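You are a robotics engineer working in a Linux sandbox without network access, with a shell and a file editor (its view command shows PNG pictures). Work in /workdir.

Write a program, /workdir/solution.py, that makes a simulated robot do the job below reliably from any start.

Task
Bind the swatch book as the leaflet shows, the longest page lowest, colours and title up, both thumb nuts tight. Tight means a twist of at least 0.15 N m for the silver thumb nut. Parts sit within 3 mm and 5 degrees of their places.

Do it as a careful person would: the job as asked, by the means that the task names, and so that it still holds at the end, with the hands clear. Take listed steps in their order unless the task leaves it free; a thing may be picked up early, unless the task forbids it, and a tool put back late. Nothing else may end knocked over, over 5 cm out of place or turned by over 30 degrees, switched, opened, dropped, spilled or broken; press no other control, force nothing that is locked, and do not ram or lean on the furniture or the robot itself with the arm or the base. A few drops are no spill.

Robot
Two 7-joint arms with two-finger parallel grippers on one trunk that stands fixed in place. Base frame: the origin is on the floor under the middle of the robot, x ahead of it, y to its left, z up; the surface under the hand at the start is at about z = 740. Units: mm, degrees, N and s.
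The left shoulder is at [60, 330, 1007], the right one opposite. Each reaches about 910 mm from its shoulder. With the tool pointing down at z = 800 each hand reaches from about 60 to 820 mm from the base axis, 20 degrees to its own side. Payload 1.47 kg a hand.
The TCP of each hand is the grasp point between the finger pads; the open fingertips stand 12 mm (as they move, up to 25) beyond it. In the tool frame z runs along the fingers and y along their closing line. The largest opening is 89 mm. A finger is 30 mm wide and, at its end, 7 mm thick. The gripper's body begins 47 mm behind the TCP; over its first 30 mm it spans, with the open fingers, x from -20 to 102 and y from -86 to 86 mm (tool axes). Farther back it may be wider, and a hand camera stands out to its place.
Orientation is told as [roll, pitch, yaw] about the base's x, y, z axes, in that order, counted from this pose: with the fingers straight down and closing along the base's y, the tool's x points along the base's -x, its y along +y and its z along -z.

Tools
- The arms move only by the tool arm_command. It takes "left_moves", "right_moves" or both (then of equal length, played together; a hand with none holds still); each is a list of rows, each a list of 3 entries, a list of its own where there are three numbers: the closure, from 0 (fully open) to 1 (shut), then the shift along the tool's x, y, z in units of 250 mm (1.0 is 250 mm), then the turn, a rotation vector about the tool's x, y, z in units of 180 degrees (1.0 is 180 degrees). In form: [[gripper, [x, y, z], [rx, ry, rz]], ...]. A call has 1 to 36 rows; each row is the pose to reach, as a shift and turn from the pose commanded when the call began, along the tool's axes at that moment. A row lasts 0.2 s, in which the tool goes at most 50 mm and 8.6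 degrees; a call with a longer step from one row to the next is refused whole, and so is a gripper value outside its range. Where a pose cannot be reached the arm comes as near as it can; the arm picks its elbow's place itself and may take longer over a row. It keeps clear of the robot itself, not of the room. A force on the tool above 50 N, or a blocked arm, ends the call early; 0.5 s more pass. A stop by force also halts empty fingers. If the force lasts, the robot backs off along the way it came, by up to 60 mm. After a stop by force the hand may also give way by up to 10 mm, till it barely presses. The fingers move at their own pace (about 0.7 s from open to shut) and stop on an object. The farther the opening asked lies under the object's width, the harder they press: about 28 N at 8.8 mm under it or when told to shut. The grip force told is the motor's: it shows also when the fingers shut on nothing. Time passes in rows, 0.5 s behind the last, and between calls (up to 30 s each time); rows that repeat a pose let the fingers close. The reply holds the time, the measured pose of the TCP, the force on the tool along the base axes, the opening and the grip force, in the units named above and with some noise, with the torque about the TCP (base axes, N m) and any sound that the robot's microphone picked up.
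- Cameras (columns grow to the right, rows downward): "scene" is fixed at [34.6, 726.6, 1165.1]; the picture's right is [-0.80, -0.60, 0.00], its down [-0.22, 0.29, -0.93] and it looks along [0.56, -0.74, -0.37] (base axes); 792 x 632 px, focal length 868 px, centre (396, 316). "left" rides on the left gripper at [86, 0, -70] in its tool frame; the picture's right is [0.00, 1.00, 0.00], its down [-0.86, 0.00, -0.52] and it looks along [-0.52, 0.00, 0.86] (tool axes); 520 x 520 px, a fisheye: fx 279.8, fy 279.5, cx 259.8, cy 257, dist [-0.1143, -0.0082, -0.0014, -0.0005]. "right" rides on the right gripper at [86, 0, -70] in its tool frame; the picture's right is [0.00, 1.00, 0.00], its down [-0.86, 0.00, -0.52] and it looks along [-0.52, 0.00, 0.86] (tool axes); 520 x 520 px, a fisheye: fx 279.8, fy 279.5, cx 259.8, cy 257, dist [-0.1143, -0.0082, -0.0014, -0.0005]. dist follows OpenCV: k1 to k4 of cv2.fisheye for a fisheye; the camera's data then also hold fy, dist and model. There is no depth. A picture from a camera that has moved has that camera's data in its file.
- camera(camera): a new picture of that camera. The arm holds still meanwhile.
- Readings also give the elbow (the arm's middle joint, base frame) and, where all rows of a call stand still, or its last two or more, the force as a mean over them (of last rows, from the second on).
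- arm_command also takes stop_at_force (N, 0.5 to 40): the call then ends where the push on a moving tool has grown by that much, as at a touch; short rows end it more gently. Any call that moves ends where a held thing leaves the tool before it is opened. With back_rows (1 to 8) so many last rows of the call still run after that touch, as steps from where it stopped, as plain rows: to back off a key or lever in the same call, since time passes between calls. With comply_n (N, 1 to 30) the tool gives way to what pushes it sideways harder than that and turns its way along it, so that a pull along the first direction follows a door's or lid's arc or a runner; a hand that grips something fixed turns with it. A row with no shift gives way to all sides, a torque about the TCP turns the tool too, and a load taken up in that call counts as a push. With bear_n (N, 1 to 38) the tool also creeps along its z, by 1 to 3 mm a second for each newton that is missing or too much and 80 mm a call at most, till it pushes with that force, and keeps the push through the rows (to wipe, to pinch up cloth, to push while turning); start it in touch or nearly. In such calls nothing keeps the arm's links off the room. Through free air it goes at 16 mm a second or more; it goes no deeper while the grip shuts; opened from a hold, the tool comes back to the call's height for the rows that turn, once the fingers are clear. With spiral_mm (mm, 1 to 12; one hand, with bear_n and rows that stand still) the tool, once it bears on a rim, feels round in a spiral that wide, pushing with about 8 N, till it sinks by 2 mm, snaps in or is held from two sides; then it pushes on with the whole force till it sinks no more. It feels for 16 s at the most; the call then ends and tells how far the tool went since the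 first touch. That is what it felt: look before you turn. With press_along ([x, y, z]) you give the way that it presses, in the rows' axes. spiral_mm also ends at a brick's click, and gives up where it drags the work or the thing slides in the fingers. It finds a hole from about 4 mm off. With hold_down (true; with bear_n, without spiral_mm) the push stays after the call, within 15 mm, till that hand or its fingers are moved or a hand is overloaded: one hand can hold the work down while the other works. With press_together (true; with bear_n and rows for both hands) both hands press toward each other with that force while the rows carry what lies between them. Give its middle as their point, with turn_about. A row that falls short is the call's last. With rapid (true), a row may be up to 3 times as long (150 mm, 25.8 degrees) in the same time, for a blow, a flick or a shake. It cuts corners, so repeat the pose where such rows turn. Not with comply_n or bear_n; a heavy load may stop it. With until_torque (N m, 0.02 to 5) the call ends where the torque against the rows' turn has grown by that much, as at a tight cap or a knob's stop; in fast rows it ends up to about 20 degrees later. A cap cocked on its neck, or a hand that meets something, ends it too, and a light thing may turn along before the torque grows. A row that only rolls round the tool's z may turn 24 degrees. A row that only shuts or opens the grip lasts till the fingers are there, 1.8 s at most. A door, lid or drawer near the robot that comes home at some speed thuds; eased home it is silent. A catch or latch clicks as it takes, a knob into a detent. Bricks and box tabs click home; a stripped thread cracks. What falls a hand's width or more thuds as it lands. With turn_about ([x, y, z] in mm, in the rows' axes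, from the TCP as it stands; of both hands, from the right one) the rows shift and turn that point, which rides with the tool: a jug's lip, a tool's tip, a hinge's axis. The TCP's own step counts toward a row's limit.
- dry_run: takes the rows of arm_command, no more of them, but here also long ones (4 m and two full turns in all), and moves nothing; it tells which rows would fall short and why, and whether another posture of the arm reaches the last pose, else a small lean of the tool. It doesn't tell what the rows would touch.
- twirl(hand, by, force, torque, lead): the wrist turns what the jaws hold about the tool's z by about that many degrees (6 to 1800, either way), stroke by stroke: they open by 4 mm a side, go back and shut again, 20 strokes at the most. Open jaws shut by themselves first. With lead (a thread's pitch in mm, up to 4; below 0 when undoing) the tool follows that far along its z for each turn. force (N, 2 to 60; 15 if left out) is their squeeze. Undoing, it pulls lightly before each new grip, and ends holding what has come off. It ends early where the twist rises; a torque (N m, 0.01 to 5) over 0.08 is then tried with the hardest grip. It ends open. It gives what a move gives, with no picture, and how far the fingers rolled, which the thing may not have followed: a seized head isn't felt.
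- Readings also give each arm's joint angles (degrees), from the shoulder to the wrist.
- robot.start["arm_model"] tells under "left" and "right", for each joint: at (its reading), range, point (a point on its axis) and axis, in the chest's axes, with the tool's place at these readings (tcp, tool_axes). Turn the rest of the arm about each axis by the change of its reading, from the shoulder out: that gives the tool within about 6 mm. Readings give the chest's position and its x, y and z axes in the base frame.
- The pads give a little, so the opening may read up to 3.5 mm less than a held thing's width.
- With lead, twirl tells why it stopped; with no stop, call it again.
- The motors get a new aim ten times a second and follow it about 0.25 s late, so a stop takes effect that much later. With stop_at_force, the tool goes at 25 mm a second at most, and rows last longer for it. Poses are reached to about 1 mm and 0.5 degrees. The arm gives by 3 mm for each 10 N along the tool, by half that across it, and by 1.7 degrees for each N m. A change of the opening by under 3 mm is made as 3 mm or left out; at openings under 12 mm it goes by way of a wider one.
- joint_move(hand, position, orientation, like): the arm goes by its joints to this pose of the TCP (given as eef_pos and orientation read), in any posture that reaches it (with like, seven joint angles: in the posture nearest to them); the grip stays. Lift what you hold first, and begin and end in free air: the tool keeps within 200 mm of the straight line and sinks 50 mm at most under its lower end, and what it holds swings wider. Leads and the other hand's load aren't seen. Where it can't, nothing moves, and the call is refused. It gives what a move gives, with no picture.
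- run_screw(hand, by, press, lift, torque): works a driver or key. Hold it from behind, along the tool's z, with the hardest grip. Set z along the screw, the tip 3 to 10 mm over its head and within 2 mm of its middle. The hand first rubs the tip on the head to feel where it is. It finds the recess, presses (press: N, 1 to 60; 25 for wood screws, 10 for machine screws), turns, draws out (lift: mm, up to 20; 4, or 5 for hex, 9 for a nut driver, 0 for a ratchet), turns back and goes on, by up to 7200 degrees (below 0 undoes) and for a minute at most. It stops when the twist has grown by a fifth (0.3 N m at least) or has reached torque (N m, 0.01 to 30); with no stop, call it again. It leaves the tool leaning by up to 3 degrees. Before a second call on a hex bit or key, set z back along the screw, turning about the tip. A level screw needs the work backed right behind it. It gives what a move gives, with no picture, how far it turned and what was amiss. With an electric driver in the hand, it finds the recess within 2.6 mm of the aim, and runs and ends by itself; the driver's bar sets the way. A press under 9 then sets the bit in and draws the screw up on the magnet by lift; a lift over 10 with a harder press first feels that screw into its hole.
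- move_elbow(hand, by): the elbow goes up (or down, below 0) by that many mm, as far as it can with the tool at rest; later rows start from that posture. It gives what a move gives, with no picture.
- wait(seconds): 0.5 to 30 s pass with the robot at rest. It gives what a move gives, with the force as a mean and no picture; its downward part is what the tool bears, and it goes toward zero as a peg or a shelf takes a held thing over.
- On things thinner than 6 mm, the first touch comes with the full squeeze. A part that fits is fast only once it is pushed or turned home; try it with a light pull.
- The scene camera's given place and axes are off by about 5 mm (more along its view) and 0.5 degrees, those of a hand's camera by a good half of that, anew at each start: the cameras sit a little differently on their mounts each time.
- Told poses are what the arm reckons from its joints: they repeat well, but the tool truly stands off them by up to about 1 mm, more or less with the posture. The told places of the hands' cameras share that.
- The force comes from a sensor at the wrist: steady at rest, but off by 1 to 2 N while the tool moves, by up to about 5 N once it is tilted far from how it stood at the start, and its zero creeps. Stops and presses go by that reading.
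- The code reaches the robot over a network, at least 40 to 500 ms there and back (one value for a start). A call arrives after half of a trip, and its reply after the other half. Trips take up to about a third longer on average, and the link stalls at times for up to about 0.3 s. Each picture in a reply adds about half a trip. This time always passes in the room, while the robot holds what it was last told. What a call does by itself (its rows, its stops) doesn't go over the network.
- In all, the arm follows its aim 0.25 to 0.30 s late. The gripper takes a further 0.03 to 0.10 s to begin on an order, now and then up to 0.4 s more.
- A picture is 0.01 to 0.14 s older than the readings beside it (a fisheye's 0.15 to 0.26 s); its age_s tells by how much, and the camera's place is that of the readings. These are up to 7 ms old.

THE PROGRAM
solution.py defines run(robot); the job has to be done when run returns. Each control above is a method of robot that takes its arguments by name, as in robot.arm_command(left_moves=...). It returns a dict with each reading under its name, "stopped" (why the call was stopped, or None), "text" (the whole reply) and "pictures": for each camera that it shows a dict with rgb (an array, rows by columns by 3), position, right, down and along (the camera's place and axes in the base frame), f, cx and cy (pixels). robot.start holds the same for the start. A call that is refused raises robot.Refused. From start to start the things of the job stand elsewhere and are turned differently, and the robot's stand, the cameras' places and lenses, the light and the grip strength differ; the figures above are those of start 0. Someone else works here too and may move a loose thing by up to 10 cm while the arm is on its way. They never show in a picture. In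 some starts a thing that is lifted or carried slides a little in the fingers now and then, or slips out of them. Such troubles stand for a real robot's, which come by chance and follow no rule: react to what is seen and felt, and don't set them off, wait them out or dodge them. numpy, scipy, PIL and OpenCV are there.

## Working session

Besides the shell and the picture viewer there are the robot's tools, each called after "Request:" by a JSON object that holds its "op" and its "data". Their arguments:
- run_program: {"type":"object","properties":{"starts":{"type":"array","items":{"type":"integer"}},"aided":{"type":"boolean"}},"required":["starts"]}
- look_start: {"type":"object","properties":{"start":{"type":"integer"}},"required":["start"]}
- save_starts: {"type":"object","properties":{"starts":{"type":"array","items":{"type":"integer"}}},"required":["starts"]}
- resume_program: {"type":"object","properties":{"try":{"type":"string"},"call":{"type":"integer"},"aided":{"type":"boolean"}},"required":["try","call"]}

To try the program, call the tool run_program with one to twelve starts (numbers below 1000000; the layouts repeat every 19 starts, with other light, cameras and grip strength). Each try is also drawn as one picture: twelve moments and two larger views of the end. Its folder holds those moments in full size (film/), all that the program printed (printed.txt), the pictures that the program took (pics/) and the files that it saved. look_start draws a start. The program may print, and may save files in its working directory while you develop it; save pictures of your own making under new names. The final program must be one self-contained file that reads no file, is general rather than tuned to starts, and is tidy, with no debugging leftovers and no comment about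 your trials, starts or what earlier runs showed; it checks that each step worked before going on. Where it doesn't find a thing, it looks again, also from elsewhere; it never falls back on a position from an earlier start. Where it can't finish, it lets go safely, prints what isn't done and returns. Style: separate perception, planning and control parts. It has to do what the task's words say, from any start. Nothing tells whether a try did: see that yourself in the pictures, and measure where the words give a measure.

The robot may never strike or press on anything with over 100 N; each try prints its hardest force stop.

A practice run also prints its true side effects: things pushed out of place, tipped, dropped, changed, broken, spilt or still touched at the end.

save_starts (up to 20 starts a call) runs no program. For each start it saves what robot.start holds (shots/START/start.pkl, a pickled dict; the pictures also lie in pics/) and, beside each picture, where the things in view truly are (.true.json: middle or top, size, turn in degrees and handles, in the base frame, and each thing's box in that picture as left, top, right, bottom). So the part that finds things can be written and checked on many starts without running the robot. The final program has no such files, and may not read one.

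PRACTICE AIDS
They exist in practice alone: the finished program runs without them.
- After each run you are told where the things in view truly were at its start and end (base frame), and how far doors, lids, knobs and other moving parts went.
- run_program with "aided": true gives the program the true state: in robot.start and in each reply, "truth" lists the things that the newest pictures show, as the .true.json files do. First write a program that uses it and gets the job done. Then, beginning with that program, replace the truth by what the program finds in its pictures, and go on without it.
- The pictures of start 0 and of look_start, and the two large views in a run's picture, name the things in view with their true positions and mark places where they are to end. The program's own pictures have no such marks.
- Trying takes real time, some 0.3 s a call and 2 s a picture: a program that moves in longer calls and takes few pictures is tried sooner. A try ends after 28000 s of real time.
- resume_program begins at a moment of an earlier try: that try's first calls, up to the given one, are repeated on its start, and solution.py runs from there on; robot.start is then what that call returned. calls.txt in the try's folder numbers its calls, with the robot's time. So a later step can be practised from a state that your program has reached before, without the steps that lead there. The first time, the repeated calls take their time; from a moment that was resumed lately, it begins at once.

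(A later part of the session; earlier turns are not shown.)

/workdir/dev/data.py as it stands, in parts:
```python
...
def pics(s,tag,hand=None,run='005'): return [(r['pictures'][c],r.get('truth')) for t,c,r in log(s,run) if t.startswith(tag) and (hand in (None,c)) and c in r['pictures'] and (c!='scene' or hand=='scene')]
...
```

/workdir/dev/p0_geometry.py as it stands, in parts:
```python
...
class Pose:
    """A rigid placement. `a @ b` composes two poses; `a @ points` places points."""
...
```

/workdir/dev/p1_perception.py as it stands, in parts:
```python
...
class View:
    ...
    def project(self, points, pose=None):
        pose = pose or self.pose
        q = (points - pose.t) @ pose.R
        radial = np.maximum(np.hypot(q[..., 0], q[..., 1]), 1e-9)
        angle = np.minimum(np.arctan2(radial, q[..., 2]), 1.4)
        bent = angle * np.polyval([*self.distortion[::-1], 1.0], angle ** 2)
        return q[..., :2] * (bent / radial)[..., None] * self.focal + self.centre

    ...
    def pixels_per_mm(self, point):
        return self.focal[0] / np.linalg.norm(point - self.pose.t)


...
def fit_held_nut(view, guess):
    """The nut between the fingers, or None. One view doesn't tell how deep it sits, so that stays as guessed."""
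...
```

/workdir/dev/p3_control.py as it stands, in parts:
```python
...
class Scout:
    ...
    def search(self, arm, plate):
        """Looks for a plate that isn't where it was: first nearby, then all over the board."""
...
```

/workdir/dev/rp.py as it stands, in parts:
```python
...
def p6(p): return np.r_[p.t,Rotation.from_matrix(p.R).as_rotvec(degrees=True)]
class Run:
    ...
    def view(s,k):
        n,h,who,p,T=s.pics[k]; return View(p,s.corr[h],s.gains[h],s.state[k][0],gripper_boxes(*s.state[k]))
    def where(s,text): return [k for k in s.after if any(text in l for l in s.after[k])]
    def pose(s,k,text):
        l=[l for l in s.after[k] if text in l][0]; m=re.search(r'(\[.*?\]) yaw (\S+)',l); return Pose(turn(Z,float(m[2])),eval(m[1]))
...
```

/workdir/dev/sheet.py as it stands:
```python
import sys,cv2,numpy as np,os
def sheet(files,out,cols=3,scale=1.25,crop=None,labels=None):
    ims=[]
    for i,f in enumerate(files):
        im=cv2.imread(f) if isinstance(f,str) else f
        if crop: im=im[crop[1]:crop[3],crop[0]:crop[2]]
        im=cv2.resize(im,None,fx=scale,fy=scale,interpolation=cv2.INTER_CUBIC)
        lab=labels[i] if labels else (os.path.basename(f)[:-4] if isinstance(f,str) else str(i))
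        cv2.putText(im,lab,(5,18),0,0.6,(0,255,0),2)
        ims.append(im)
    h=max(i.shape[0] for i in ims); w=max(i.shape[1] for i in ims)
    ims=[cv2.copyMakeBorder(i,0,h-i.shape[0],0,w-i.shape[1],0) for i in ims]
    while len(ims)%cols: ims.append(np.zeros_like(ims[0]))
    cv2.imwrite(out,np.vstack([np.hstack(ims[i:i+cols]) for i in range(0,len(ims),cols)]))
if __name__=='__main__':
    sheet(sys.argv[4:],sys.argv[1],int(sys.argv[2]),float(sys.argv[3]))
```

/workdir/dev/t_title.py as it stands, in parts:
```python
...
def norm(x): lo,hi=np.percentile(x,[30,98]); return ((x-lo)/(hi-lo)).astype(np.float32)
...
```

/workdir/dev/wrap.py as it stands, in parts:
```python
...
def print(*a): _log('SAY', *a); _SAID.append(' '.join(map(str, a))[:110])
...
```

View /tmp/m.png

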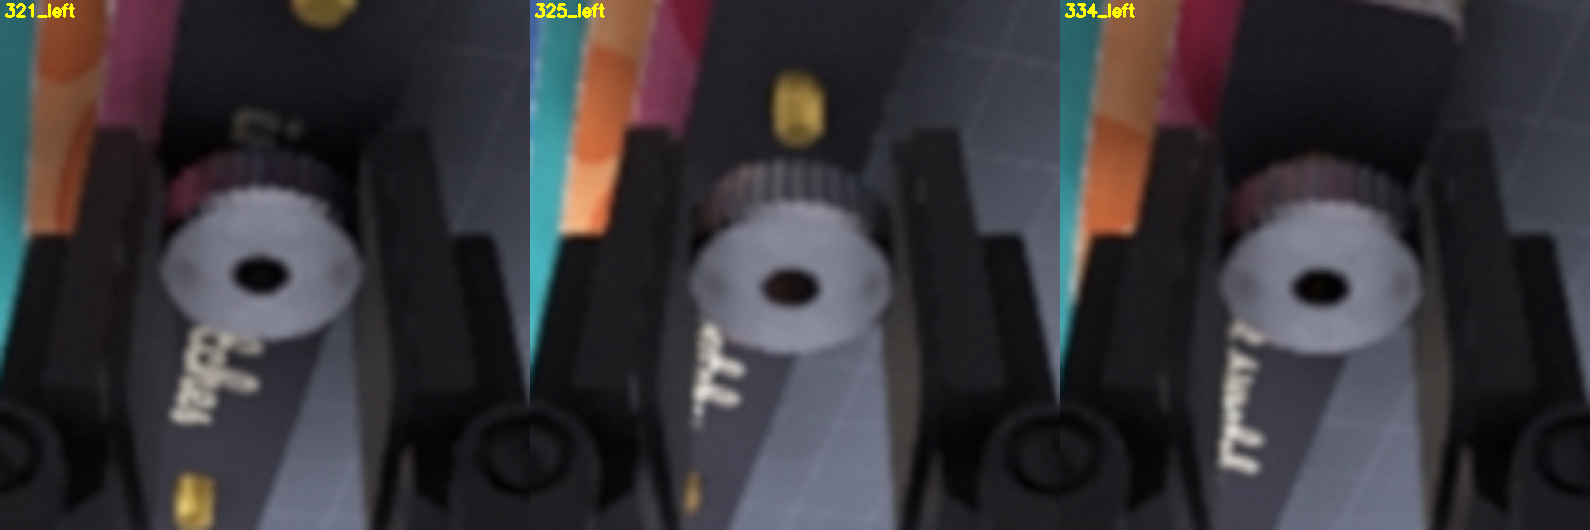

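```bash
cd /workdir/runs && python3 - <<'E'
import glob,re,numpy as np
D=[];big=[]
for f in sorted(glob.glob('*/log.txt')):
    prev=None;who=None
    for l in open(f):
        if ' PIC ' in l: who=l.split()[-1]
        m=re.search(r'fit_held_nut<.*held \[(.*?)\]',l)
        if m:
            h=np.array([float(v) for v in m.group(1).split(',')])
            kind='gauge' if 'gauge' in who else 'probe' if 'probe' in who else 'sight'
            if kind!='gauge' and prev is not None:
                d=h-prev[1]; D.append((prev[0]+'>'+kind,np.linalg.norm(d)))
                if np.linalg.norm(d)>0.35: big.append((f[:14],prev[0]+'>'+kind,d.round(1).tolist()))
            prev=(kind,h)
for k in set(d[0] for d in D):
    v=np.array([d[1] for d in D if d[0]==k]); print(k,len(v),np.percentile(v,[50,90,97]).round(2))
for b in big: print(b)
E
```

```text
sight>probe 84 [0.36 0.68 0.86]
gauge>sight 122 [0.32 0.6  0.77]
sight>sight 35 [0.32 0.72 0.85]
('011_start20/lo', 'gauge>sight', [-0.4, -0.2, 0.0])
('011_start20/lo', 'gauge>sight', [-0.4, -0.1, 0.0])
('011_start20/lo', 'sight>sight', [0.4, 0.1, 0.0])
('011_start26/lo', 'sight>sight', [-0.5, 0.1, 0.0])
('011_start26/lo', 'gauge>sight', [-0.4, 0.1, 0.1])
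('011_start26/lo', 'sight>sight', [-0.7, -0.1, 0.0])
('011_start26/lo', 'gauge>sight', [-0.9, -0.2, 0.0])
('011_start31/lo', 'gauge>sight', [0.4, 0.0, 0.0])
('013_start38/lo', 'sight>sight', [-0.4, 0.1, 0.0])
('013_start42/lo', 'gauge>sight', [0.5, 0.0, 0.0])
('013_start42/lo', 'sight>sight', [0.9, 0.5, 0.0])
('013_start42/lo', 'gauge>sight', [0.2, -0.3, 0.0])
('013_start42/lo', 'sight>sight', [0.4, 0.4, 0.0])
('013_start42/lo', 'gauge>sight', [0.8, -0.2, 0.0])
('013_start42/lo', 'sight>sight', [-0.6, -0.3, 0.0])
('013_start42/lo', 'gauge>sight', [-0.4, 0.2, 0.0])
('013_start43/lo', 'gauge>sight', [0.1, 0.4, 0.0])
('013_start43/lo', 'sight>sight', [-0.3, -0.2, 0.0])
('013_start43/lo', 'gauge>sight', [-0.6, -0.3, 0.0])
('013_start43/lo', 'sight>sight', [0.0, 0.5, 0.1])
('013_start44/lo', 'sight>sight', [-0.2, -0.4, 0.0])
('013_start44/lo', 'gauge>sight', [-0.2, -0.6, 0.0])
('013_start44/lo', 'sight>sight', [-0.7, 0.2, 0.0])
('013_start46/lo', 'gauge>sight', [0.4, -0.2, 0.0])
('013_start46/lo', 'sight>sight', [-0.8, -0.3, 0.0])
('013_start46/lo', 'gauge>sight', [-0.4, 0.3, 0.0])
('013_start46/lo', 'sight>sight', [-0.1, -0.5, 0.1])
('013_start47/lo', 'sight>sight', [-0.8, -0.1, 0.0])
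('013_start47/lo', 'gauge>sight', [-0.4, 0.0, 0.0])
('013_start49/lo', 'gauge>sight', [0.2, 0.3, 0.0])
('013_start49/lo', 'sight>sight', [-0.3, 0.3, 0.0])
('013_start50/lo', 'gauge>sight', [-0.5, 0.2, 0.0])
('013_start50/lo', 'gauge>sight', [0.5, -0.1, 0.1])
('013_start50/lo', 'sight>sight', [-0.3, 0.2, 0.0])
('013_start51/lo', 'gauge>sight', [-0.6, 0.3, 0.0])
('013_start51/lo', 'sight>sight', [0.5, -0.3, 0.0])
('013_start54/lo', 'gauge>sight', [-0.5, 0.6, 0.0])
('014_start59/lo', 'gauge>sight', [0.4, 0.3, 0.0])
('014_start59/lo', 'sight>probe', [0.4, -0.3, 0.0])
('014_start64/lo', 'sight>probe', [-0.1, -0.4, 0.0])
('014_start64/lo', 'gauge>sight', [0.0, 0.5, 0.0])
('014_start64/lo', 'sight>probe', [0.5, -0.3, 0.0])
('014_start67/lo', 'sight>probe', [0.4, 0.0, 0.0])
('014_start69/lo', 'gauge>sight', [0.4, -0.1, 0.0])
('014_start69/lo', 'sight>probe', [0.3, 0.2, 0.0])
('014_start69/lo', 'sight>probe', [-0.4, -0.3, 0.0])
('014_start71/lo', 'gauge>sight', [-0.5, -0.1, 0.0])
('014_start71/lo', 'gauge>sight', [-0.6, 0.1, 0.0])
('014_start75/lo', 'gauge>sight', [-0.2, 0.4, 0.0])
('014_start75/lo', 'sight>probe', [0.0, -0.6, -0.1])
('014_start75/lo', 'gauge>sight', [0.6, 0.5, 0.0])
('014_start75/lo', 'sight>probe', [-0.3, -0.2, 0.0])
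('014_start76/lo', 'sight>probe', [-0.6, -0.5, 0.0])
('014_start76/lo', 'sight>probe', [0.7, -0.4, 0.0])
('014_start83/lo', 'sight>probe', [-0.7, 0.4, 0.0])
('014_start83/lo', 'sight>probe', [-0.3, 0.3, 0.0])
('014_start88/lo', 'sight>probe', [-0.3, 0.2, 0.0])
('016_start115/l', 'sight>probe', [-1.0, 0.2, 0.0])
('016_start117/l', 'gauge>sight', [-0.3, -0.4, 0.0])
('016_start117/l', 'sight>probe', [0.2, 0.5, 0.0])
('016_start118/l', 'gauge>sight', [-0.5, -0.4, 0.0])
('016_start118/l', 'sight>probe', [0.5, 0.5, 0.0])
('016_start119/l', 'gauge>sight', [-0.5, 0.0, 0.0])
('016_start119/l', 'sight>probe', [0.2, 0.4, 0.0])
('016_start119/l', 'sight>probe', [0.4, 0.0, 0.0])
('016_start120/l', 'gauge>sight', [-0.7, 0.3, 0.0])
('016_start120/l', 'sight>probe', [0.5, -0.1, 0.0])
('016_start121/l', 'gauge>sight', [-0.2, -0.3, 0.0])
('016_start121/l', 'sight>probe', [0.3, -0.2, 0.0])
('016_start121/l', 'gauge>sight', [0.4, 0.0, 0.0])
('016_start122/l', 'gauge>sight', [-0.1, -0.4, 0.0])
('016_start122/l', 'gauge>sight', [-0.3, -0.2, 0.0])
('016_start125/l', 'gauge>sight', [-0.3, 0.2, 0.0])
('016_start127/l', 'gauge>sight', [0.3, 0.3, 0.0])
('016_start127/l', 'gauge>sight', [-0.3, -0.4, -0.1])
('016_start127/l', 'sight>probe', [0.7, 0.0, 0.0])
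('017_start124/l', 'gauge>sight', [-0.4, 0.2, 0.0])
('017_start124/l', 'sight>probe', [-0.4, -0.1, 0.0])
('017_start124/l', 'gauge>sight', [0.3, 0.2, 0.0])
('017_start124/l', 'sight>probe', [-0.9, -0.1, 0.0])
('017_start128/l', 'gauge>sight', [-0.1, -0.5, 0.0])
('017_start130/l', 'sight>probe', [-0.4, 0.0, 0.0])
('017_start131/l', 'sight>probe', [-1.2, 0.1, 0.0])
('017_start131/l', 'sight>probe', [0.6, -0.2, 0.0])
('017_start132/l', 'gauge>sight', [0.1, -0.4, -0.1])
('017_start132/l', 'sight>probe', [0.5, 0.2, 0.0])
('017_start133/l', 'gauge>sight', [0.5, -0.1, 0.0])
('017_start133/l', 'sight>probe', [-0.4, 0.2, 0.0])
('017_start133/l', 'gauge>sight', [0.0, 0.5, 0.0])
('017_start133/l', 'sight>probe', [0.5, -0.3, 0.0])
('017_start134/l', 'gauge>sight', [0.4, 0.1, 0.0])
('017_start134/l', 'sight>probe', [-0.6, -0.4, 0.0])
('023_start129/l', 'gauge>sight', [0.4, 0.4, 0.0])
('023_start129/l', 'sight>probe', [0.0, -0.5, 0.0])
('023_start504/l', 'sight>probe', [0.6, -0.2, 0.0])
('023_start504/l', 'gauge>sight', [0.4, 0.4, 0.0])
('023_start504/l', 'sight>probe', [-0.4, 0.1, 0.0])
('023_start510/l', 'gauge>sight', [-0.7, 0.1, 0.0])
('023_start510/l', 'sight>probe', [-0.2, -0.5, 0.0])
('023_start510/l', 'gauge>sight', [0.0, -0.4, 0.0])
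('023_start510/l', 'sight>probe', [0.0, 0.4, 0.0])
('023_start527/l', 'sight>probe', [0.6, 0.0, 0.0])
('023_start527/l', 'sight>probe', [0.3, -0.4, 0.0])
('023_start548/l', 'gauge>sight', [0.4, -0.1, 0.0])
('023_start548/l', 'sight>probe', [-0.2, 0.4, 0.0])
('023_start553/l', 'gauge>sight', [-0.4, -0.5, 0.0])
('023_start553/l', 'sight>probe', [0.5, 0.0, 0.0])
('023_start556/l', 'gauge>sight', [-0.4, -0.3, 0.0])
('023_start556/l', 'sight>probe', [-0.1, 0.5, 0.0])
('023_start560/l', 'gauge>sight', [0.6, -0.2, 0.0])
('023_start560/l', 'sight>probe', [-0.4, -0.1, 0.0])
('023_start567/l', 'gauge>sight', [0.3, -0.2, 0.0])
('023_start576/l', 'gauge>sight', [-0.5, 0.2, 0.0])
('023_start576/l', 'sight>probe', [0.4, -0.1, 0.0])
('023_start576/l', 'sight>probe', [0.4, 0.0, 0.0])
('023_start589/l', 'gauge>sight', [-0.4, 0.0, 0.0])
```

```bash
cd /workdir/dev && cat rp.py | head -50; sed -n 29,100p p1_perception.py; sed -n 103,124p p2_planning.py
```

```text
import sys; sys.path.insert(0,'/workdir/dev')
exec(''.join(open(f'/workdir/dev/{f}.py').read() for f in ('p0_geometry','p1_perception','p2_planning','p3_control')))
from sheet import sheet
import pickle,time,re,glob
np.set_printoptions(precision=2,suppress=True,linewidth=170)
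def bgr(x): return np.ascontiguousarray(x[...,::-1])
def p6(p): return np.r_[p.t,Rotation.from_matrix(p.R).as_rotvec(degrees=True)]
class Run:
    def __init__(s,name):
        s.dir=sorted(glob.glob(f'/workdir/runs/{name}*'))[0]; s.pics=pickle.load(open(s.dir+'/pics.pkl','rb')); s.lines=open(s.dir+'/log.txt').read().split('\n')
        s.corr={'left':Pose(),'right':Pose()}; s.state={}; s.after={}; last={}; h=None; k=None
        for l in s.lines:
            m=re.match(r'#\d+ t\S+ ([lr]) .* pos (\[.*?\]) rpy (\[.*?\]) w (\S+)',l)
            if m: last[m[1]]=(Pose(Rotation.from_euler('xyz',eval(m[3]),degrees=True).as_matrix()@DOWN,eval(m[2])),float(m[4]))
            m=re.match(r'#\d+ PIC (\d+) (\w+)',l)
            if m: h=m[2]; k=int(m[1]); s.state[k]=last.get(h[0]); s.after[k]=[]
            if l.startswith('   =') and k is not None: s.after[k].append(l)
            m=re.match(r'   = fit_camera_mount<\w+ (\[.*?\]) (\[.*?\])',l)
            if m: s.corr[h]=Pose(turn(np.array(eval(m[2])),1.0),eval(m[1]))
        s.gains={'left':np.ones(3,np.float32),'right':np.ones(3,np.float32)}
        if s.where('search_board'):
            s.board=s.pose(s.where('search_board')[0],'search_board'); s.gains={s.pics[k][1]:s.view(k).balance(s.board) for k in (0,1)}
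    def view(s,k):
        n,h,who,p,T=s.pics[k]; return View(p,s.corr[h],s.gains[h],s.state[k][0],gripper_boxes(*s.state[k]))
    def where(s,text): return [k for k in s.after if any(text in l for l in s.after[k])]
    def pose(s,k,text):
        l=[l for l in s.after[k] if text in l][0]; m=re.search(r'(\[.*?\]) yaw (\S+)',l); return Pose(turn(Z,float(m[2])),eval(m[1]))
    def img(s,k): return bgr(s.pics[k][3]['rgb'])
def draw(im,view,pts,col=(0,255,0),k=1):
    for q in view.project(pts): cv2.circle(im,(int((q[0]+.5)*k*16-8),int((q[1]+.5)*k*16-8)),12,col,-1,16,4)
def overlay(view,part,pose,k=2,crop=None):
    im=cv2.resize(bgr(view.rgb.astype(np.uint8)),None,fx=k,fy=k,interpolation=cv2.INTER_CUBIC)
    if part is NUT: pts=pose@nut_contour(pose.inv()@view.pose.t).points
    else: pts=pose@plate_contour(part,pose.inv()@view.pose.t).points[::2]
    seen=view.sees(pts); draw(im,view,pts[seen],(0,255,0),k); draw(im,view,pts[~seen],(0,0,255),k)
    if crop: c=view.project(pose.t)*k; im=cv2.getRectSubPix(im,(crop[0]*k,crop[1]*k),tuple(map(float,c)))
    return im
def camera_pose(picture):
    axes = np.array([picture["right"], picture["down"], picture["along"]], float).T
    left, _, right = np.linalg.svd(axes)
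    return Pose(left @ right, picture["position"])


def balanced(rgb, gains):
    """A picture with gains on its colours; they fade towards the highlights, which may be clipped."""
    return rgb * (gains + (1 - gains) * (rgb / 255) ** 4)


def look_map(rgb, look):
    """A picture that is high where a surface of that look is."""
    red, green, blue = np.moveaxis(rgb, -1, 0)
    light, redness, yellowness = (red + green + blue) / 3, red - green, (red + green) / 2 - blue
    if look in HUES:
        c, s = np.cos(np.radians(HUES[look])), np.sin(np.radians(HUES[look]))
        return np.maximum(c * redness + s * yellowness - 0.7 * np.abs(c * yellowness - s * redness), 0)
    if look == "black":
        # Where it shines it is as light as the board, but still a little redder.
        return 2 * np.clip(redness, -10, 10) - light - np.maximum(np.hypot(redness, yellowness) - 15, 0)
    return {"wood": 0.5 * light + 0.7 * yellowness, "board": -light, "light": light}[look]


class View:
    """One picture of a hand camera, with the tool's pose and the boxes that stand in front of it."""

    def __init__(self, picture, correction, gains, tool, blockers):
        self.tool = tool
        self.told = camera_pose(picture)
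        self.pose = self.told @ correction
        self.rgb = balanced(np.asarray(picture["rgb"], np.float32), gains)
        self.focal = np.array([picture["f"], picture["fy"]], float)
        self.centre = np.array([picture["cx"], picture["cy"]], float)
        self.distortion = np.array(picture["dist"], float)
        self.blockers = list(blockers)
        self._maps = {}

    def balance(self, board):
        """Takes out the colour cast, so that the board shows its own grey; returns the gains that did so."""
        points = grid(board, BOARD.length - 20, BOARD.width - 20, 6.0)
        colours = np.abs(sample(self.rgb, self.project(points))[self.sees(points)]) + 1
        gains = BOARD_GREY / np.median(colours / colours.mean(-1, keepdims=True), axis=0)
        self.rgb, self._maps = balanced(self.rgb, gains), {}
        return gains

    def map(self, look):
        if look not in self._maps:
            self._maps[look] = look_map(self.rgb, look).astype(np.float32)
        return self._maps[look]

    def project(self, points, pose=None):
        pose = pose or self.pose
        q = (points - pose.t) @ pose.R
        radial = np.maximum(np.hypot(q[..., 0], q[..., 1]), 1e-9)
        angle = np.minimum(np.arctan2(radial, q[..., 2]), 1.4)
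        bent = angle * np.polyval([*self.distortion[::-1], 1.0], angle ** 2)
        return q[..., :2] * (bent / radial)[..., None] * self.focal + self.centre

    def sees(self, points, blockers=()):
        seen = np.linalg.norm(self.project(points) - self.centre, axis=-1) < 0.475 * len(self.rgb)
        for box in [*self.blockers, *blockers]:
            seen &= ~box.hides(self.pose.t, points)
        return seen

    def values(self, look, points):
        return sample(self.map(look), self.project(points))

    def pixels_per_mm(self, point):
        return self.focal[0] / np.linalg.norm(point - self.pose.t)


class Load:
    """A part in the jaws: its pose in the tool's frame, and the pose that it was taken from."""
    part: Part
    held: Pose
    origin: Pose

    @property
    def cant(self):
        """How far the part is from square to the fingers."""
        return angle_between(self.held.R[:, 2], -Z)

    @property
    def square(self):
        """Whether a leaf sits so that it can be laid over the posts."""
        return self.cant < 7 and abs(self.held.t[0]) < 30

    def boxes(self, tool):
        """The part and the hand that holds it."""
        return hand_boxes(tool, self.part.width) + [self.part.box(tool @ self.held)]


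@dataclass
```

```bash
cd /workdir/dev && cat > b.py <<'E'
from rp import *
rows=[]
for name in sorted(glob.glob('/workdir/runs/023_*'))+sorted(glob.glob('/workdir/runs/017_*')):
    r=Run(name.split('/')[-1]); prev=None
    for k in r.where('fit_held_nut'):
        v=r.view(k); l=[l for l in r.after[k] if 'fit_held_nut' in l][0]
        if 'None' in l: continue
        who=r.pics[k][2]
        if 'gauge' in who: held=np.array(eval(re.search(r'held (\[.*?\])',l)[1])); prev=None
        f=fit_held_nut(v,Pose(t=v.tool@held))
        if f is None: continue
        h=v.tool.inv()@f.pose.t; px=v.project(f.pose.t); m=v.tool.inv()@v.told
        if prev is not None: rows.append([np.linalg.norm(h-prev[0]),np.linalg.norm(px-prev[1])/v.pixels_per_mm(f.pose.t),*p6(prev[2].inv()@m)])
        prev=(h,px,m)
R=np.array(rows); print(len(R)); print(np.percentile(np.abs(R),[50,90,97,100],axis=0))
E
python3 b.py
```

```text
72
[[0.34 0.04 0.17 0.17 0.16 0.03 0.03 0.03]
 [0.6  0.21 0.37 0.44 0.41 0.07 0.07 0.06]
 [0.72 0.48 0.49 0.49 0.44 0.08 0.09 0.09]
 [1.15 1.03 0.64 0.59 0.66 0.08 0.1  0.1 ]]
```

```bash
cd /workdir/dev && sed -n 1,102p p2_planning.py; sed -n 131,262p p2_planning.py; sed -n 313,390p p2_planning.py; sed -n 166,185p p0_geometry.py; sed -n 453,480p p1_perception.py
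```

```text
# ======================================================================================
# Planning
# ======================================================================================

MAX_STRETCH = 635.0
CARRY_Z = BOARD_Z + BACK.thickness + POST_HEIGHT + 12  # the lowest point of a hand or its load on the way
DROOP = 25.0  # so much lower may the end of a leaf hang once it has slid in the fingers
RUN_UP = 7.0  # between the fingers and a leaf that they are about to push
TWIRL_OPENING = NUT.width + 12
TWIRL_WINDING, TWIRL_STROKE = 315.0, 135.0  # keep the turning hand's camera away from the holding hand


def seat(leaf):
    """A bound leaf's pose in the frame of the back."""
    height = sum(layer.thickness for layer in LEAVES[:LEAVES.index(leaf) + 1])
    return Pose(t=BACK.holes()[0] - leaf.holes()[0] + height * Z)


def nut_seat(post):
    """A tight nut's pose in the frame of the back."""
    return Pose(t=BACK.holes()[post] + (seat(COVER).t[2] + NUT.thickness) * Z)


def post_top(post):
    return BACK.holes()[post] + POST_HEIGHT * Z


def is_seated(leaf, pose, book):
    off = book.inv() @ (pose @ leaf.holes()) - seat(leaf) @ leaf.holes()
    return (np.abs(off) < (2.0, 2.0, 4.0)).all() and angle_between(pose.R[:, 2], book.R[:, 2]) < 4


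@dataclass
class Bench:
    """What is known of the things on the table."""
    board: Pose = field(default_factory=lambda: Pose(turn(Z, -90), (560, 0, BOARD_Z)))
    plates: dict = field(default_factory=dict)
    rails: dict = field(default_factory=dict)
    nuts: list = field(default_factory=list)
    bound: list = field(default_factory=list)
    fastened: list = field(default_factory=list)
    failed_grips: list = field(default_factory=list)
    pushed_from: list = field(default_factory=list)

    @property
    def book(self):
        return self.plates[BACK]

    @property
    def top(self):
        return ([BACK] + self.bound)[-1]

    @property
    def leaflet(self):
        """A box round wherever the leaflet may lean on its stand behind the board."""
        return Box(self.board @ Pose(turn(X, -32), (0, BOARD.width / 2 + 13, -BOARD.thickness)), (-300, 0, 0), (300, 300, 330))

    def put(self, part, pose):
        """Notes where a part has left the hand."""
        if part is NUT:
            self.nuts.append(pose)
        else:
            self.plates[part] = pose
            self.plates.update({leaf: self.book @ seat(leaf) for leaf in self.bound})

    def known_nuts(self):
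        return [NUT.middle(nut) for nut in self.nuts + [self.book @ nut_seat(post) for post in self.fastened]]

    def stack(self, book):
        return [leaf.box(book @ seat(leaf), 1.0, seat(leaf).t[2]) for leaf in self.bound]

    def on_rails(self, leaf):
        offsets = [rails.inv() @ self.plates[leaf] for rails in self.rails.values()]
        return any(np.linalg.norm(off.t[:2]) < leaf.width / 4 and abs(off.yaw) < 8 and off.tilt < 4 for off in offsets)

    def landmarks(self):
        """Boxes round all that is known to stand out in a picture of the board."""
        corners = product((-BOARD.length / 2, BOARD.length / 2), (-BOARD.width / 2, BOARD.width / 2), [0.0])
        return self.obstacles() + [Box(self.board @ Pose(t=corner), (-4, -4, -4), (4, 4, 8)) for corner in corners]

    def obstacles(self, without=None):
        """Boxes round everything but the part that has the pose `without`."""
        boxes = [self.leaflet] + [NUT.box(nut) for nut in self.nuts if nut is not without]
        boxes += [plate.box(pose) for plate, pose in self.plates.items() if pose is not without and plate not in self.bound]
        if self.book is not without:
            boxes += self.stack(self.book) + [NUT.box(self.book @ nut_seat(post)) for post in (0, 1)]
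        for (leaf, pose), x in product(self.rails.items(), (-RAIL_SPAN / 2, RAIL_SPAN / 2)):
            boxes.append(Box(pose, (x - 5, -leaf.width / 2, -RAIL_HEIGHT), (x + 5, leaf.width / 2, 0)))
        return boxes

    def columns(self, without):
        """The obstacles as fingers that come from above meet them: with no room underneath."""
        return [Box(box.pose, box.low - 20 * Z, box.high) for box in self.obstacles(without)]

    def decoys(self):
        """What to leave out of the pictures: the leaflet shows the same parts."""
        return [self.leaflet] if self.plates else []


@dataclass
def lowest_point(boxes):
    return min(box.points()[:, 2].min() for box in boxes)


def clearance(boxes, obstacles):
    points = np.vstack([box.points() for box in boxes])
    return min(float(obstacle.distance(points).min()) for obstacle in obstacles)


def lean_of(tool):
    return shortest_turn(-Z, tool.R[:, 2])


def yaw_of(tool):
    return heading((lean_of(tool).T @ tool.R @ DOWN)[:, 0])


def upright_tool(point, yaw):
    return Pose(turn(Z, yaw) @ DOWN, point)


def pinch(part, depth, yaw=0.0, along=0.0):
    """The tool in a part's frame, shut on its width with the fingertips `depth` under its top."""
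    return upright_tool((along, 0.0, finger_reach(part.width) - depth), yaw)


def opening_for(part, tool):
    """How far the jaws open to take a part: less where the fingertips have to land close beside it."""
    return part.width + (16.0 if part not in LEAVES and abs(tool.R[2, 1]) < 0.12 else 8.0)


def finger_sink(part, tool):
    """How far the lower fingertip sinks as the jaws shut on a part."""
    opening = opening_for(part, tool)
    rise = abs(tool.R[2, 1]) * (opening - part.width) / 2
    return max(finger_reach(part.width) - finger_reach(opening) + 0.4 - rise, 0.0)


class Reach:
    """Where one arm can go. `side` is 1 for the left arm and -1 for the right one."""

    def __init__(self, shoulder, side):
        self.shoulder, self.side = shoulder, side

    def stretch(self, tool):
        """The distance that upper arm and forearm have to span."""
        axis = tool.R[:, 2]
        span = self.shoulder - (tool.t - 247.0 * axis)
        return float(np.hypot(span @ axis, np.linalg.norm(np.cross(span, axis)) - 76.0))

    def bearing(self, point):
        return heading(point - self.shoulder)

    def winding(self, tool):
        """How far the wrist is wound from its stop, 0 to 360, with the elbow up."""
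        return self.side * (yaw_of(tool) - self.bearing(tool.t)) % 360

    def strain(self, tool):
        """A cost that grows as the wrist nears its stop."""
        winding = self.winding(tool)
        return abs(winding - 110) / 60 + 2 * max(abs(winding - 180) - 150, 0)

    def wound(self, point, winding):
        return upright_tool(point, self.bearing(point) + self.side * winding)

    def leaned(self, tool, about=None, axis=None):
        """The tool, leaned about a point no more than it takes to be in reach, and that lean."""
        about = tool.t if about is None else about
        outward = unit(np.cross(tool.t - self.shoulder, Z))
        axis = outward if axis is None else axis * np.sign(axis @ outward)
        for lean in range(46):
            leaned = tool.turned(turn(axis, lean), about)
            if self.stretch(leaned) <= MAX_STRETCH:
                break
        return leaned, lean

    def viewpoint(self, point, rise, winding):
        """The tool pose from which the camera looks down on a point from about `rise` + 70 mm up."""
        tool = self.wound(point + rise * Z, winding)
        return self.leaned(tool.moved(tool.R[:, 0] * 0.3 * (rise - 110) * (rise > 110)), point)[0]


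def path(start, target, yaw_change, step):
    """Poses from one tool pose to another, at most `step` mm and 8 degrees apart."""
    leans = [Rotation.from_matrix(lean_of(tool)).as_rotvec(degrees=True) for tool in (start, target)]
    angle = np.hypot(yaw_change, np.linalg.norm(leans[1] - leans[0])) * 1.05
    count = int(np.ceil(max(np.linalg.norm(target.t - start.t) / step, angle / 8.0, 1)))
    return [Pose(turn(leans[0] + share * (leans[1] - leans[0]), 1.0) @ turn(Z, yaw_of(start) + share * yaw_change) @ DOWN,
                 start.t + share * (target.t - start.t)) for share in np.arange(1, count + 1) / count]


def nut_grips(pose):
    """The ways to pinch a nut's disc, each with its cost. A tilted nut is best taken by its two sides that still stand
    upright. If it lies on its side or its face, the hand leans the same way and takes it with the fingers' lower corners."""
    disc = pose @ (-NUT_DISC / 2 * Z)
    lean, aside = (np.interp(pose.tilt, (60, 90, 180), values) for values in ((0, 30, 30), (0, 4, 11)))
    if 6 < pose.tilt < 170:
        ways = product([heading(pose.R[:, 2])], (0, 180), (0, -30, 30, -60, 60))
    else:
        ways = product(range(0, 360, 15), [180], [0])
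    return [(Pose(turn(Z, way + askew) @ turn(Y, lean), disc) @ pinch(NUT, 5.0, yaw, along - aside), 25.0 * (bool(askew) + bool(along)))
            for (way, yaw, askew), along in product(ways, [0] if lean else (0, -9, 9))]


def plate_grips(plate, pose):
    """The ways to pinch a plate's long edges, each with its cost. The jaws shut either along its face or level.
    Where the fingertips have no room beside a leaf, the hand may go towards one of its ends."""
    frames = [pose, pose @ Pose(turn(X, -pose.roll))] if pose.tilt > 2.5 else [pose.levelled()]
    places = range(-81, 82, 9) if plate in LEAVES else (0, -18, 18)
    return [(frame @ pinch(plate, 6.0, yaw, along), np.interp(abs(along), (0, 18, 27, 63, 81), (0, 4, 20, 28, 60)))
            for frame, yaw, along in product(frames, (0, 180), places)]


def alike(grip, other):
    return np.linalg.norm(grip.t - other.t) < 10 and abs(grip.R[:, 1] @ other.R[:, 1]) > 0.9


def plan_grip(reach, bench, part, pose, shift=0 * X):
    """The best tool pose at which to shut the jaws on a part, if it were shifted, and its cost. The fingertips may
    land a little short of it, best both alike, but need room all round till they are nearly there."""
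    obstacles, plans = bench.columns(without=pose) + [BOARD.box(bench.board)] * (part in LEAVES), []
    pose = pose.moved(shift)
    for tool, cost in nut_grips(pose) if part is NUT else plate_grips(part, pose):
        tool = reach.leaned(tool, part.middle(pose), None if part is NUT else tool.R[:, 0])[0]
        slant = abs(tool.R[:, 1] @ pose.R[:, 2])
        tool = tool @ Pose(t=slant * part.width / 2 * abs(tool.R[:, 2] @ pose.R[:, 2]) * Z)
        room, room_before = (clearance(hand_boxes(tool @ Pose(t=-short * Z), opening_for(part, tool)), obstacles) for short in (0, 8))
        cost += 2 * max(10 - room, 0) + (5 + 120 * abs(tool.R[2, 1])) * max(-room, 0) + 8 * max(4 - room_before, 0)
        cost += 24 * slant + 500 * max(slant - 0.36, 0) * (part in LEAVES) + reach.strain(tool)
        plans.append((tool, cost + 40 * sum(alike(tool, failed) for failed in bench.failed_grips)))
    return min(plans, key=lambda plan: plan[1])

def plan_look(bench, tool):
    """A tool pose to look from, drawn back till the open hand is clear of the leaflet."""
    while clearance(hand_boxes(tool, MAX_OPENING), [bench.leaflet]) < 5:
        tool = tool.moved(-5 * bench.board.R[:, 1])
    return tool


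def plan_way_inward(bench, tool, load):
    """Tool poses that take a load from the board's rim, where it could fall off the table, low over the board
    and inwards as far as there is room."""
    place, inner = (bench.board.inv() @ tool.t)[:2], np.array([BOARD.length, BOARD.width]) / 2 - 40
    shift = bench.board.R[:, :2] @ (np.clip(place, -inner, inner) - place)
    low = tool.moved(max(BOARD_Z + 5 - lowest_point(load.boxes(tool)), 3) * Z)
    obstacles = bench.obstacles(without=load.origin)
    way = list(takewhile(lambda step: clearance(load.boxes(step), obstacles) > 5, path(low, low.moved(shift), 0.0, 5.0)))
    return [low, way[-1]] if len(way) > 2 else []


def free_spots(bench, part, without):
    """Level poses on the board with room for the part and the fingers round it."""
    obstacles, half = bench.obstacles(without), np.array([part.length, part.width]) / 2 + (25 if part is NUT else 4)
    spots = [bench.board @ Pose(t=(x, y, part.thickness)) for x, y in
             product(np.arange(-320, 321, 10), np.arange(-140, 141, 10)) if abs(y) + half[1] < BOARD.width / 2]
    margin = 30.0 if part is NUT else 10.0
    return [spot for spot in spots if clearance([part.box(spot)], obstacles) > margin
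            and min(part.box(spot).distance(box.points()).min() for box in obstacles) > margin]


def book_in_reach(reaches, book, slack):
    """Whether each arm could turn the nut on its side, and lay a leaf with little lean, with the book `slack` mm nearer."""
    book = book.moved(-slack * X)
    return all(reach.stretch(book @ nut_seat(post) @ pinch(NUT, -5.0)) <= MAX_STRETCH
               and reach.leaned(book @ seat(COVER) @ pinch(COVER, -10.0))[1] <= 5 for post, reach in enumerate(reaches))


def plan_work_place(reaches, bench):
    """The nearest free place at which both arms can work on the book, or None."""
    spots = [Pose(bench.book.R, spot.t) for spot in free_spots(bench, BACK, bench.book)]
    spots = [spot for spot in spots if book_in_reach(reaches, spot, -5)]
    return min(spots, key=lambda spot: np.linalg.norm(spot.t - bench.book.t), default=None)


def plan_rest(reaches, bench, load):
    """Where the first of these arms can put its load down so that each can take it again with upright fingers."""
    part, origin = load.part, load.origin
    if part is NUT:
        spots = free_spots(bench, NUT, origin)
    else:
        taken = [pose.t for plate, pose in bench.plates.items() if plate is not part and plate not in bench.bound]
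        spots = [rails.moved(part.thickness * Z) for rails in bench.rails.values()
                 if part is not BACK and all(np.linalg.norm(rails.t - other) > 55 for other in taken)]

    def cost(spot):
        stretches = [reach.stretch(spot @ pinch(part, -40.0)) for reach in reaches]
        cramped = max(420 - stretches[0], 0) if load.cant > 55 else 0
        return 20 * max(max(stretches) + 15 - MAX_STRETCH, 0) + 3 * cramped + np.linalg.norm(spot.t - origin.t)

    return min(spots, key=cost, default=origin.levelled())


def plan_release(reach, bench, load, spot):
    """The tool pose that puts a load on a spot. A canted one is turned so far that it falls level, or as far
    as the hand can lean: the camera mustn't meet the board."""
    part = load.part
    tool, middle = spot @ load.held.inv(), part.middle(spot)
    lean = min(load.cant, max(load.cant - 22, 30), 63 if tool.R[2, 0] > 0 else 30)
    tool = tool.turned(turn(unit(np.cross(tool.R[:, 2], -Z)), load.cant - lean), middle)
    tool = tool.moved(max(BOARD_Z - lowest_point(hand_boxes(tool, part.width)), 0) * Z)
    obstacles = bench.obstacles(without=load.origin)

    def cost(turned):
        room = clearance(hand_boxes(turned, part.width + 9), obstacles)
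        return abs(reach.winding(turned) - 180) / 10 + max(reach.stretch(turned) - MAX_STRETCH, 0) + 3 * max(5 - room, 0)

    yaws = range(0, 360, 20) if part is NUT else [0]
    return reach.leaned(min((tool.turned(turn(Z, yaw), middle) for yaw in yaws), key=cost), middle)[0]


def finger_reach(opening):
    """How far the fingertips stand beyond the TCP; they swing on 55 mm links."""
    sideways = 35.5 - (MAX_OPENING - opening) / 2
    return float(np.sqrt(55.0 ** 2 - sideways ** 2)) - 30.2


def hand_boxes(tool, opening):
    """A gripper with its camera."""
    return gripper_boxes(tool, opening) + [Box(tool, (60, -22, -100), (105, 22, -66))]


def gripper_boxes(tool, opening):
    """Body, fingers and links of a gripper as boxes."""
    half, tip = opening / 2, finger_reach(opening)
    boxes = [Box(tool, (-40, -60, -260), (45, 60, -52))]
    for side in (-1, 1):
        for x, y, z in (((-16.5, 16.5), (half - 1, half + 9), (tip - 18, tip + 1)),
                        ((-17, 17), (half - 1, half + 15), (tip - 45, tip - 18)),
                        ((-22, 22), (half - 3, half + 50), (-55, tip - 45))):
            low, high = sorted((side * y[0], side * y[1]))
def clear_sight(view, points, margin, blockers=()):
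    """Which points of a 1 mm grid are seen with so many mm to spare."""
    seen = cv2.resize(view.sees(points[::4, ::4], blockers).astype(np.uint8), points.shape[1::-1])
    return cv2.erode(seen, cv2.getStructuringElement(cv2.MORPH_ELLIPSE, (2 * margin + 1,) * 2))


def upright_nuts(views, area, size, count):
    """Points of the area's plane that look just like the face of an upright nut."""
    points = grid(area, *size, 1.0)
    scores = np.zeros(points.shape[:2], np.float32)
    for view in views:
        whole, bore = (pattern_scores(view, nut_pattern(radius), 1.0, area, np.array(size) / 2) for radius in (16, 8))
        scores = np.maximum(scores, (whole + 0.5 * bore) * clear_sight(view, points, 13))
    return [points[cell] for cell in peaks(scores, 20, count) if scores[cell] > 1.15]


def small_things(views, area, size, known, count):
    """Points of the area's plane, away from the known boxes, with edges that run all ways; the plainest first."""
    points = grid(area, *size, 1.0)
    total, sightings = np.zeros((2, *points.shape[:2]), np.float32)
    for view in views:
        seen = clear_sight(view, points, 20, known)
        total += seen * np.abs(cv2.cornerMinEigenVal(np.log(view.values("light", points).clip(0) + 30), 19)) ** 0.5
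        sightings += seen
    scores = cv2.GaussianBlur(total / (sightings + 0.5), None, 5)
    return [points[cell] for cell in peaks(scores, 25, count) if scores[cell] > 0.025]
```

```bash
cd /workdir/runs && grep -c "didn't shut on the thumb" 024*/printed.txt 040*/printed.txt | grep -v ":0"; grep -l "SAY.*didn't shut on the thumb" 0{14,16,17,23}*/log.txt; for r in 040_start603 040_start613 040_start601; do echo $r; ls $r/pics | grep png | sort -n | awk -F_ '$1>220' | tr '\n' ' '; done
```

```text
024_start159/printed.txt:1
040_start601/printed.txt:1
040_start603/printed.txt:1
040_start613/printed.txt:1
040_start615/printed.txt:1
016_start114/log.txt
016_start123/log.txt
017_start128/log.txt
017_start130/log.txt
017_start132/log.txt
023_start510/log.txt
023_start556/log.txt
040_start603
229_right.png 233_left.png 236_left.png 240_right.png 244_left.png 247_left.png 251_left.png 254_left.png 270_left.png 274_left.png 277_right.png 281_left.png 285_left.png 288_left.png 291_left.png 306_left.png 311_left.png 315_left.png 373_left.png 378_right.png 382_left.png 385_left.png 402_right.png 405_right.png 408_right.png 422_right.png 426_right.png 430_right.png 484_right.png 040_start613
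229_right.png 232_right.png 241_right.png 246_left.png 249_left.png 252_right.png 257_left.png 260_left.png 263_left.png 266_left.png 282_left.png 286_left.png 290_left.png 349_left.png 354_right.png 357_right.png 360_right.png 379_right.png 383_right.png 386_left.png 390_left.png 393_left.png 397_right.png 400_right.png 414_right.png 418_right.png 422_right.png 477_right.png 040_start601
221_right.png 231_right.png 235_left.png 238_left.png 243_right.png 247_left.png 250_left.png 255_left.png 258_left.png 261_left.png 266_left.png 288_left.png 291_left.png 294_left.png 311_left.png 314_left.png 318_right.png 322_left.png 325_left.png 328_left.png 331_left.png 349_left.png 353_left.png 357_left.png 412_left.png 416_right.png 421_left.png 424_left.png 444_right.png 447_right.png 450_right.png 464_right.png 468_right.png 472_right.png 528_right.png 
```

```bash
cd /workdir/runs && python3 - <<'E'
import cv2,numpy as np
rows=[]
for r,ns in (('040_start603',['251_left','254_left','274_left','281_left']),('040_start613',['357_right','360_right','383_right','397_right']),('040_start601',['291_left','294_left','314_left','322_left'])):
    ims=[]
    for n in ns:
        im=cv2.resize(cv2.imread(f'{r}/pics/{n}.png'),(360,360),interpolation=cv2.INTER_AREA); cv2.putText(im,r[-3:]+' '+n,(4,16),0,0.5,(0,255,255),2); ims.append(im)
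    rows.append(np.hstack(ims))
cv2.imwrite('/tmp/m.png',np.vstack(rows))
E
for f in 040_start603/pics/{251,281,288}_left 040_start613/pics/{357,397}_right 040_start601/pics/{291,328}_left; do cut -c1-42 $f.json; echo; done
```

```text
{"position": [441.7, 240.4, 931.6], "right

{"position": [538.8, 261.8, 931.2], "right

{"position": [445.5, 73.4, 931.5], "right"

{"position": [392.9, 161.7, 933.7], "right

{"position": [423.6, 106.0, 934.3], "right

{"position": [437.0, 87.3, 931.0], "right"

{"position": [424.1, 21.1, 931.8], "right"
```

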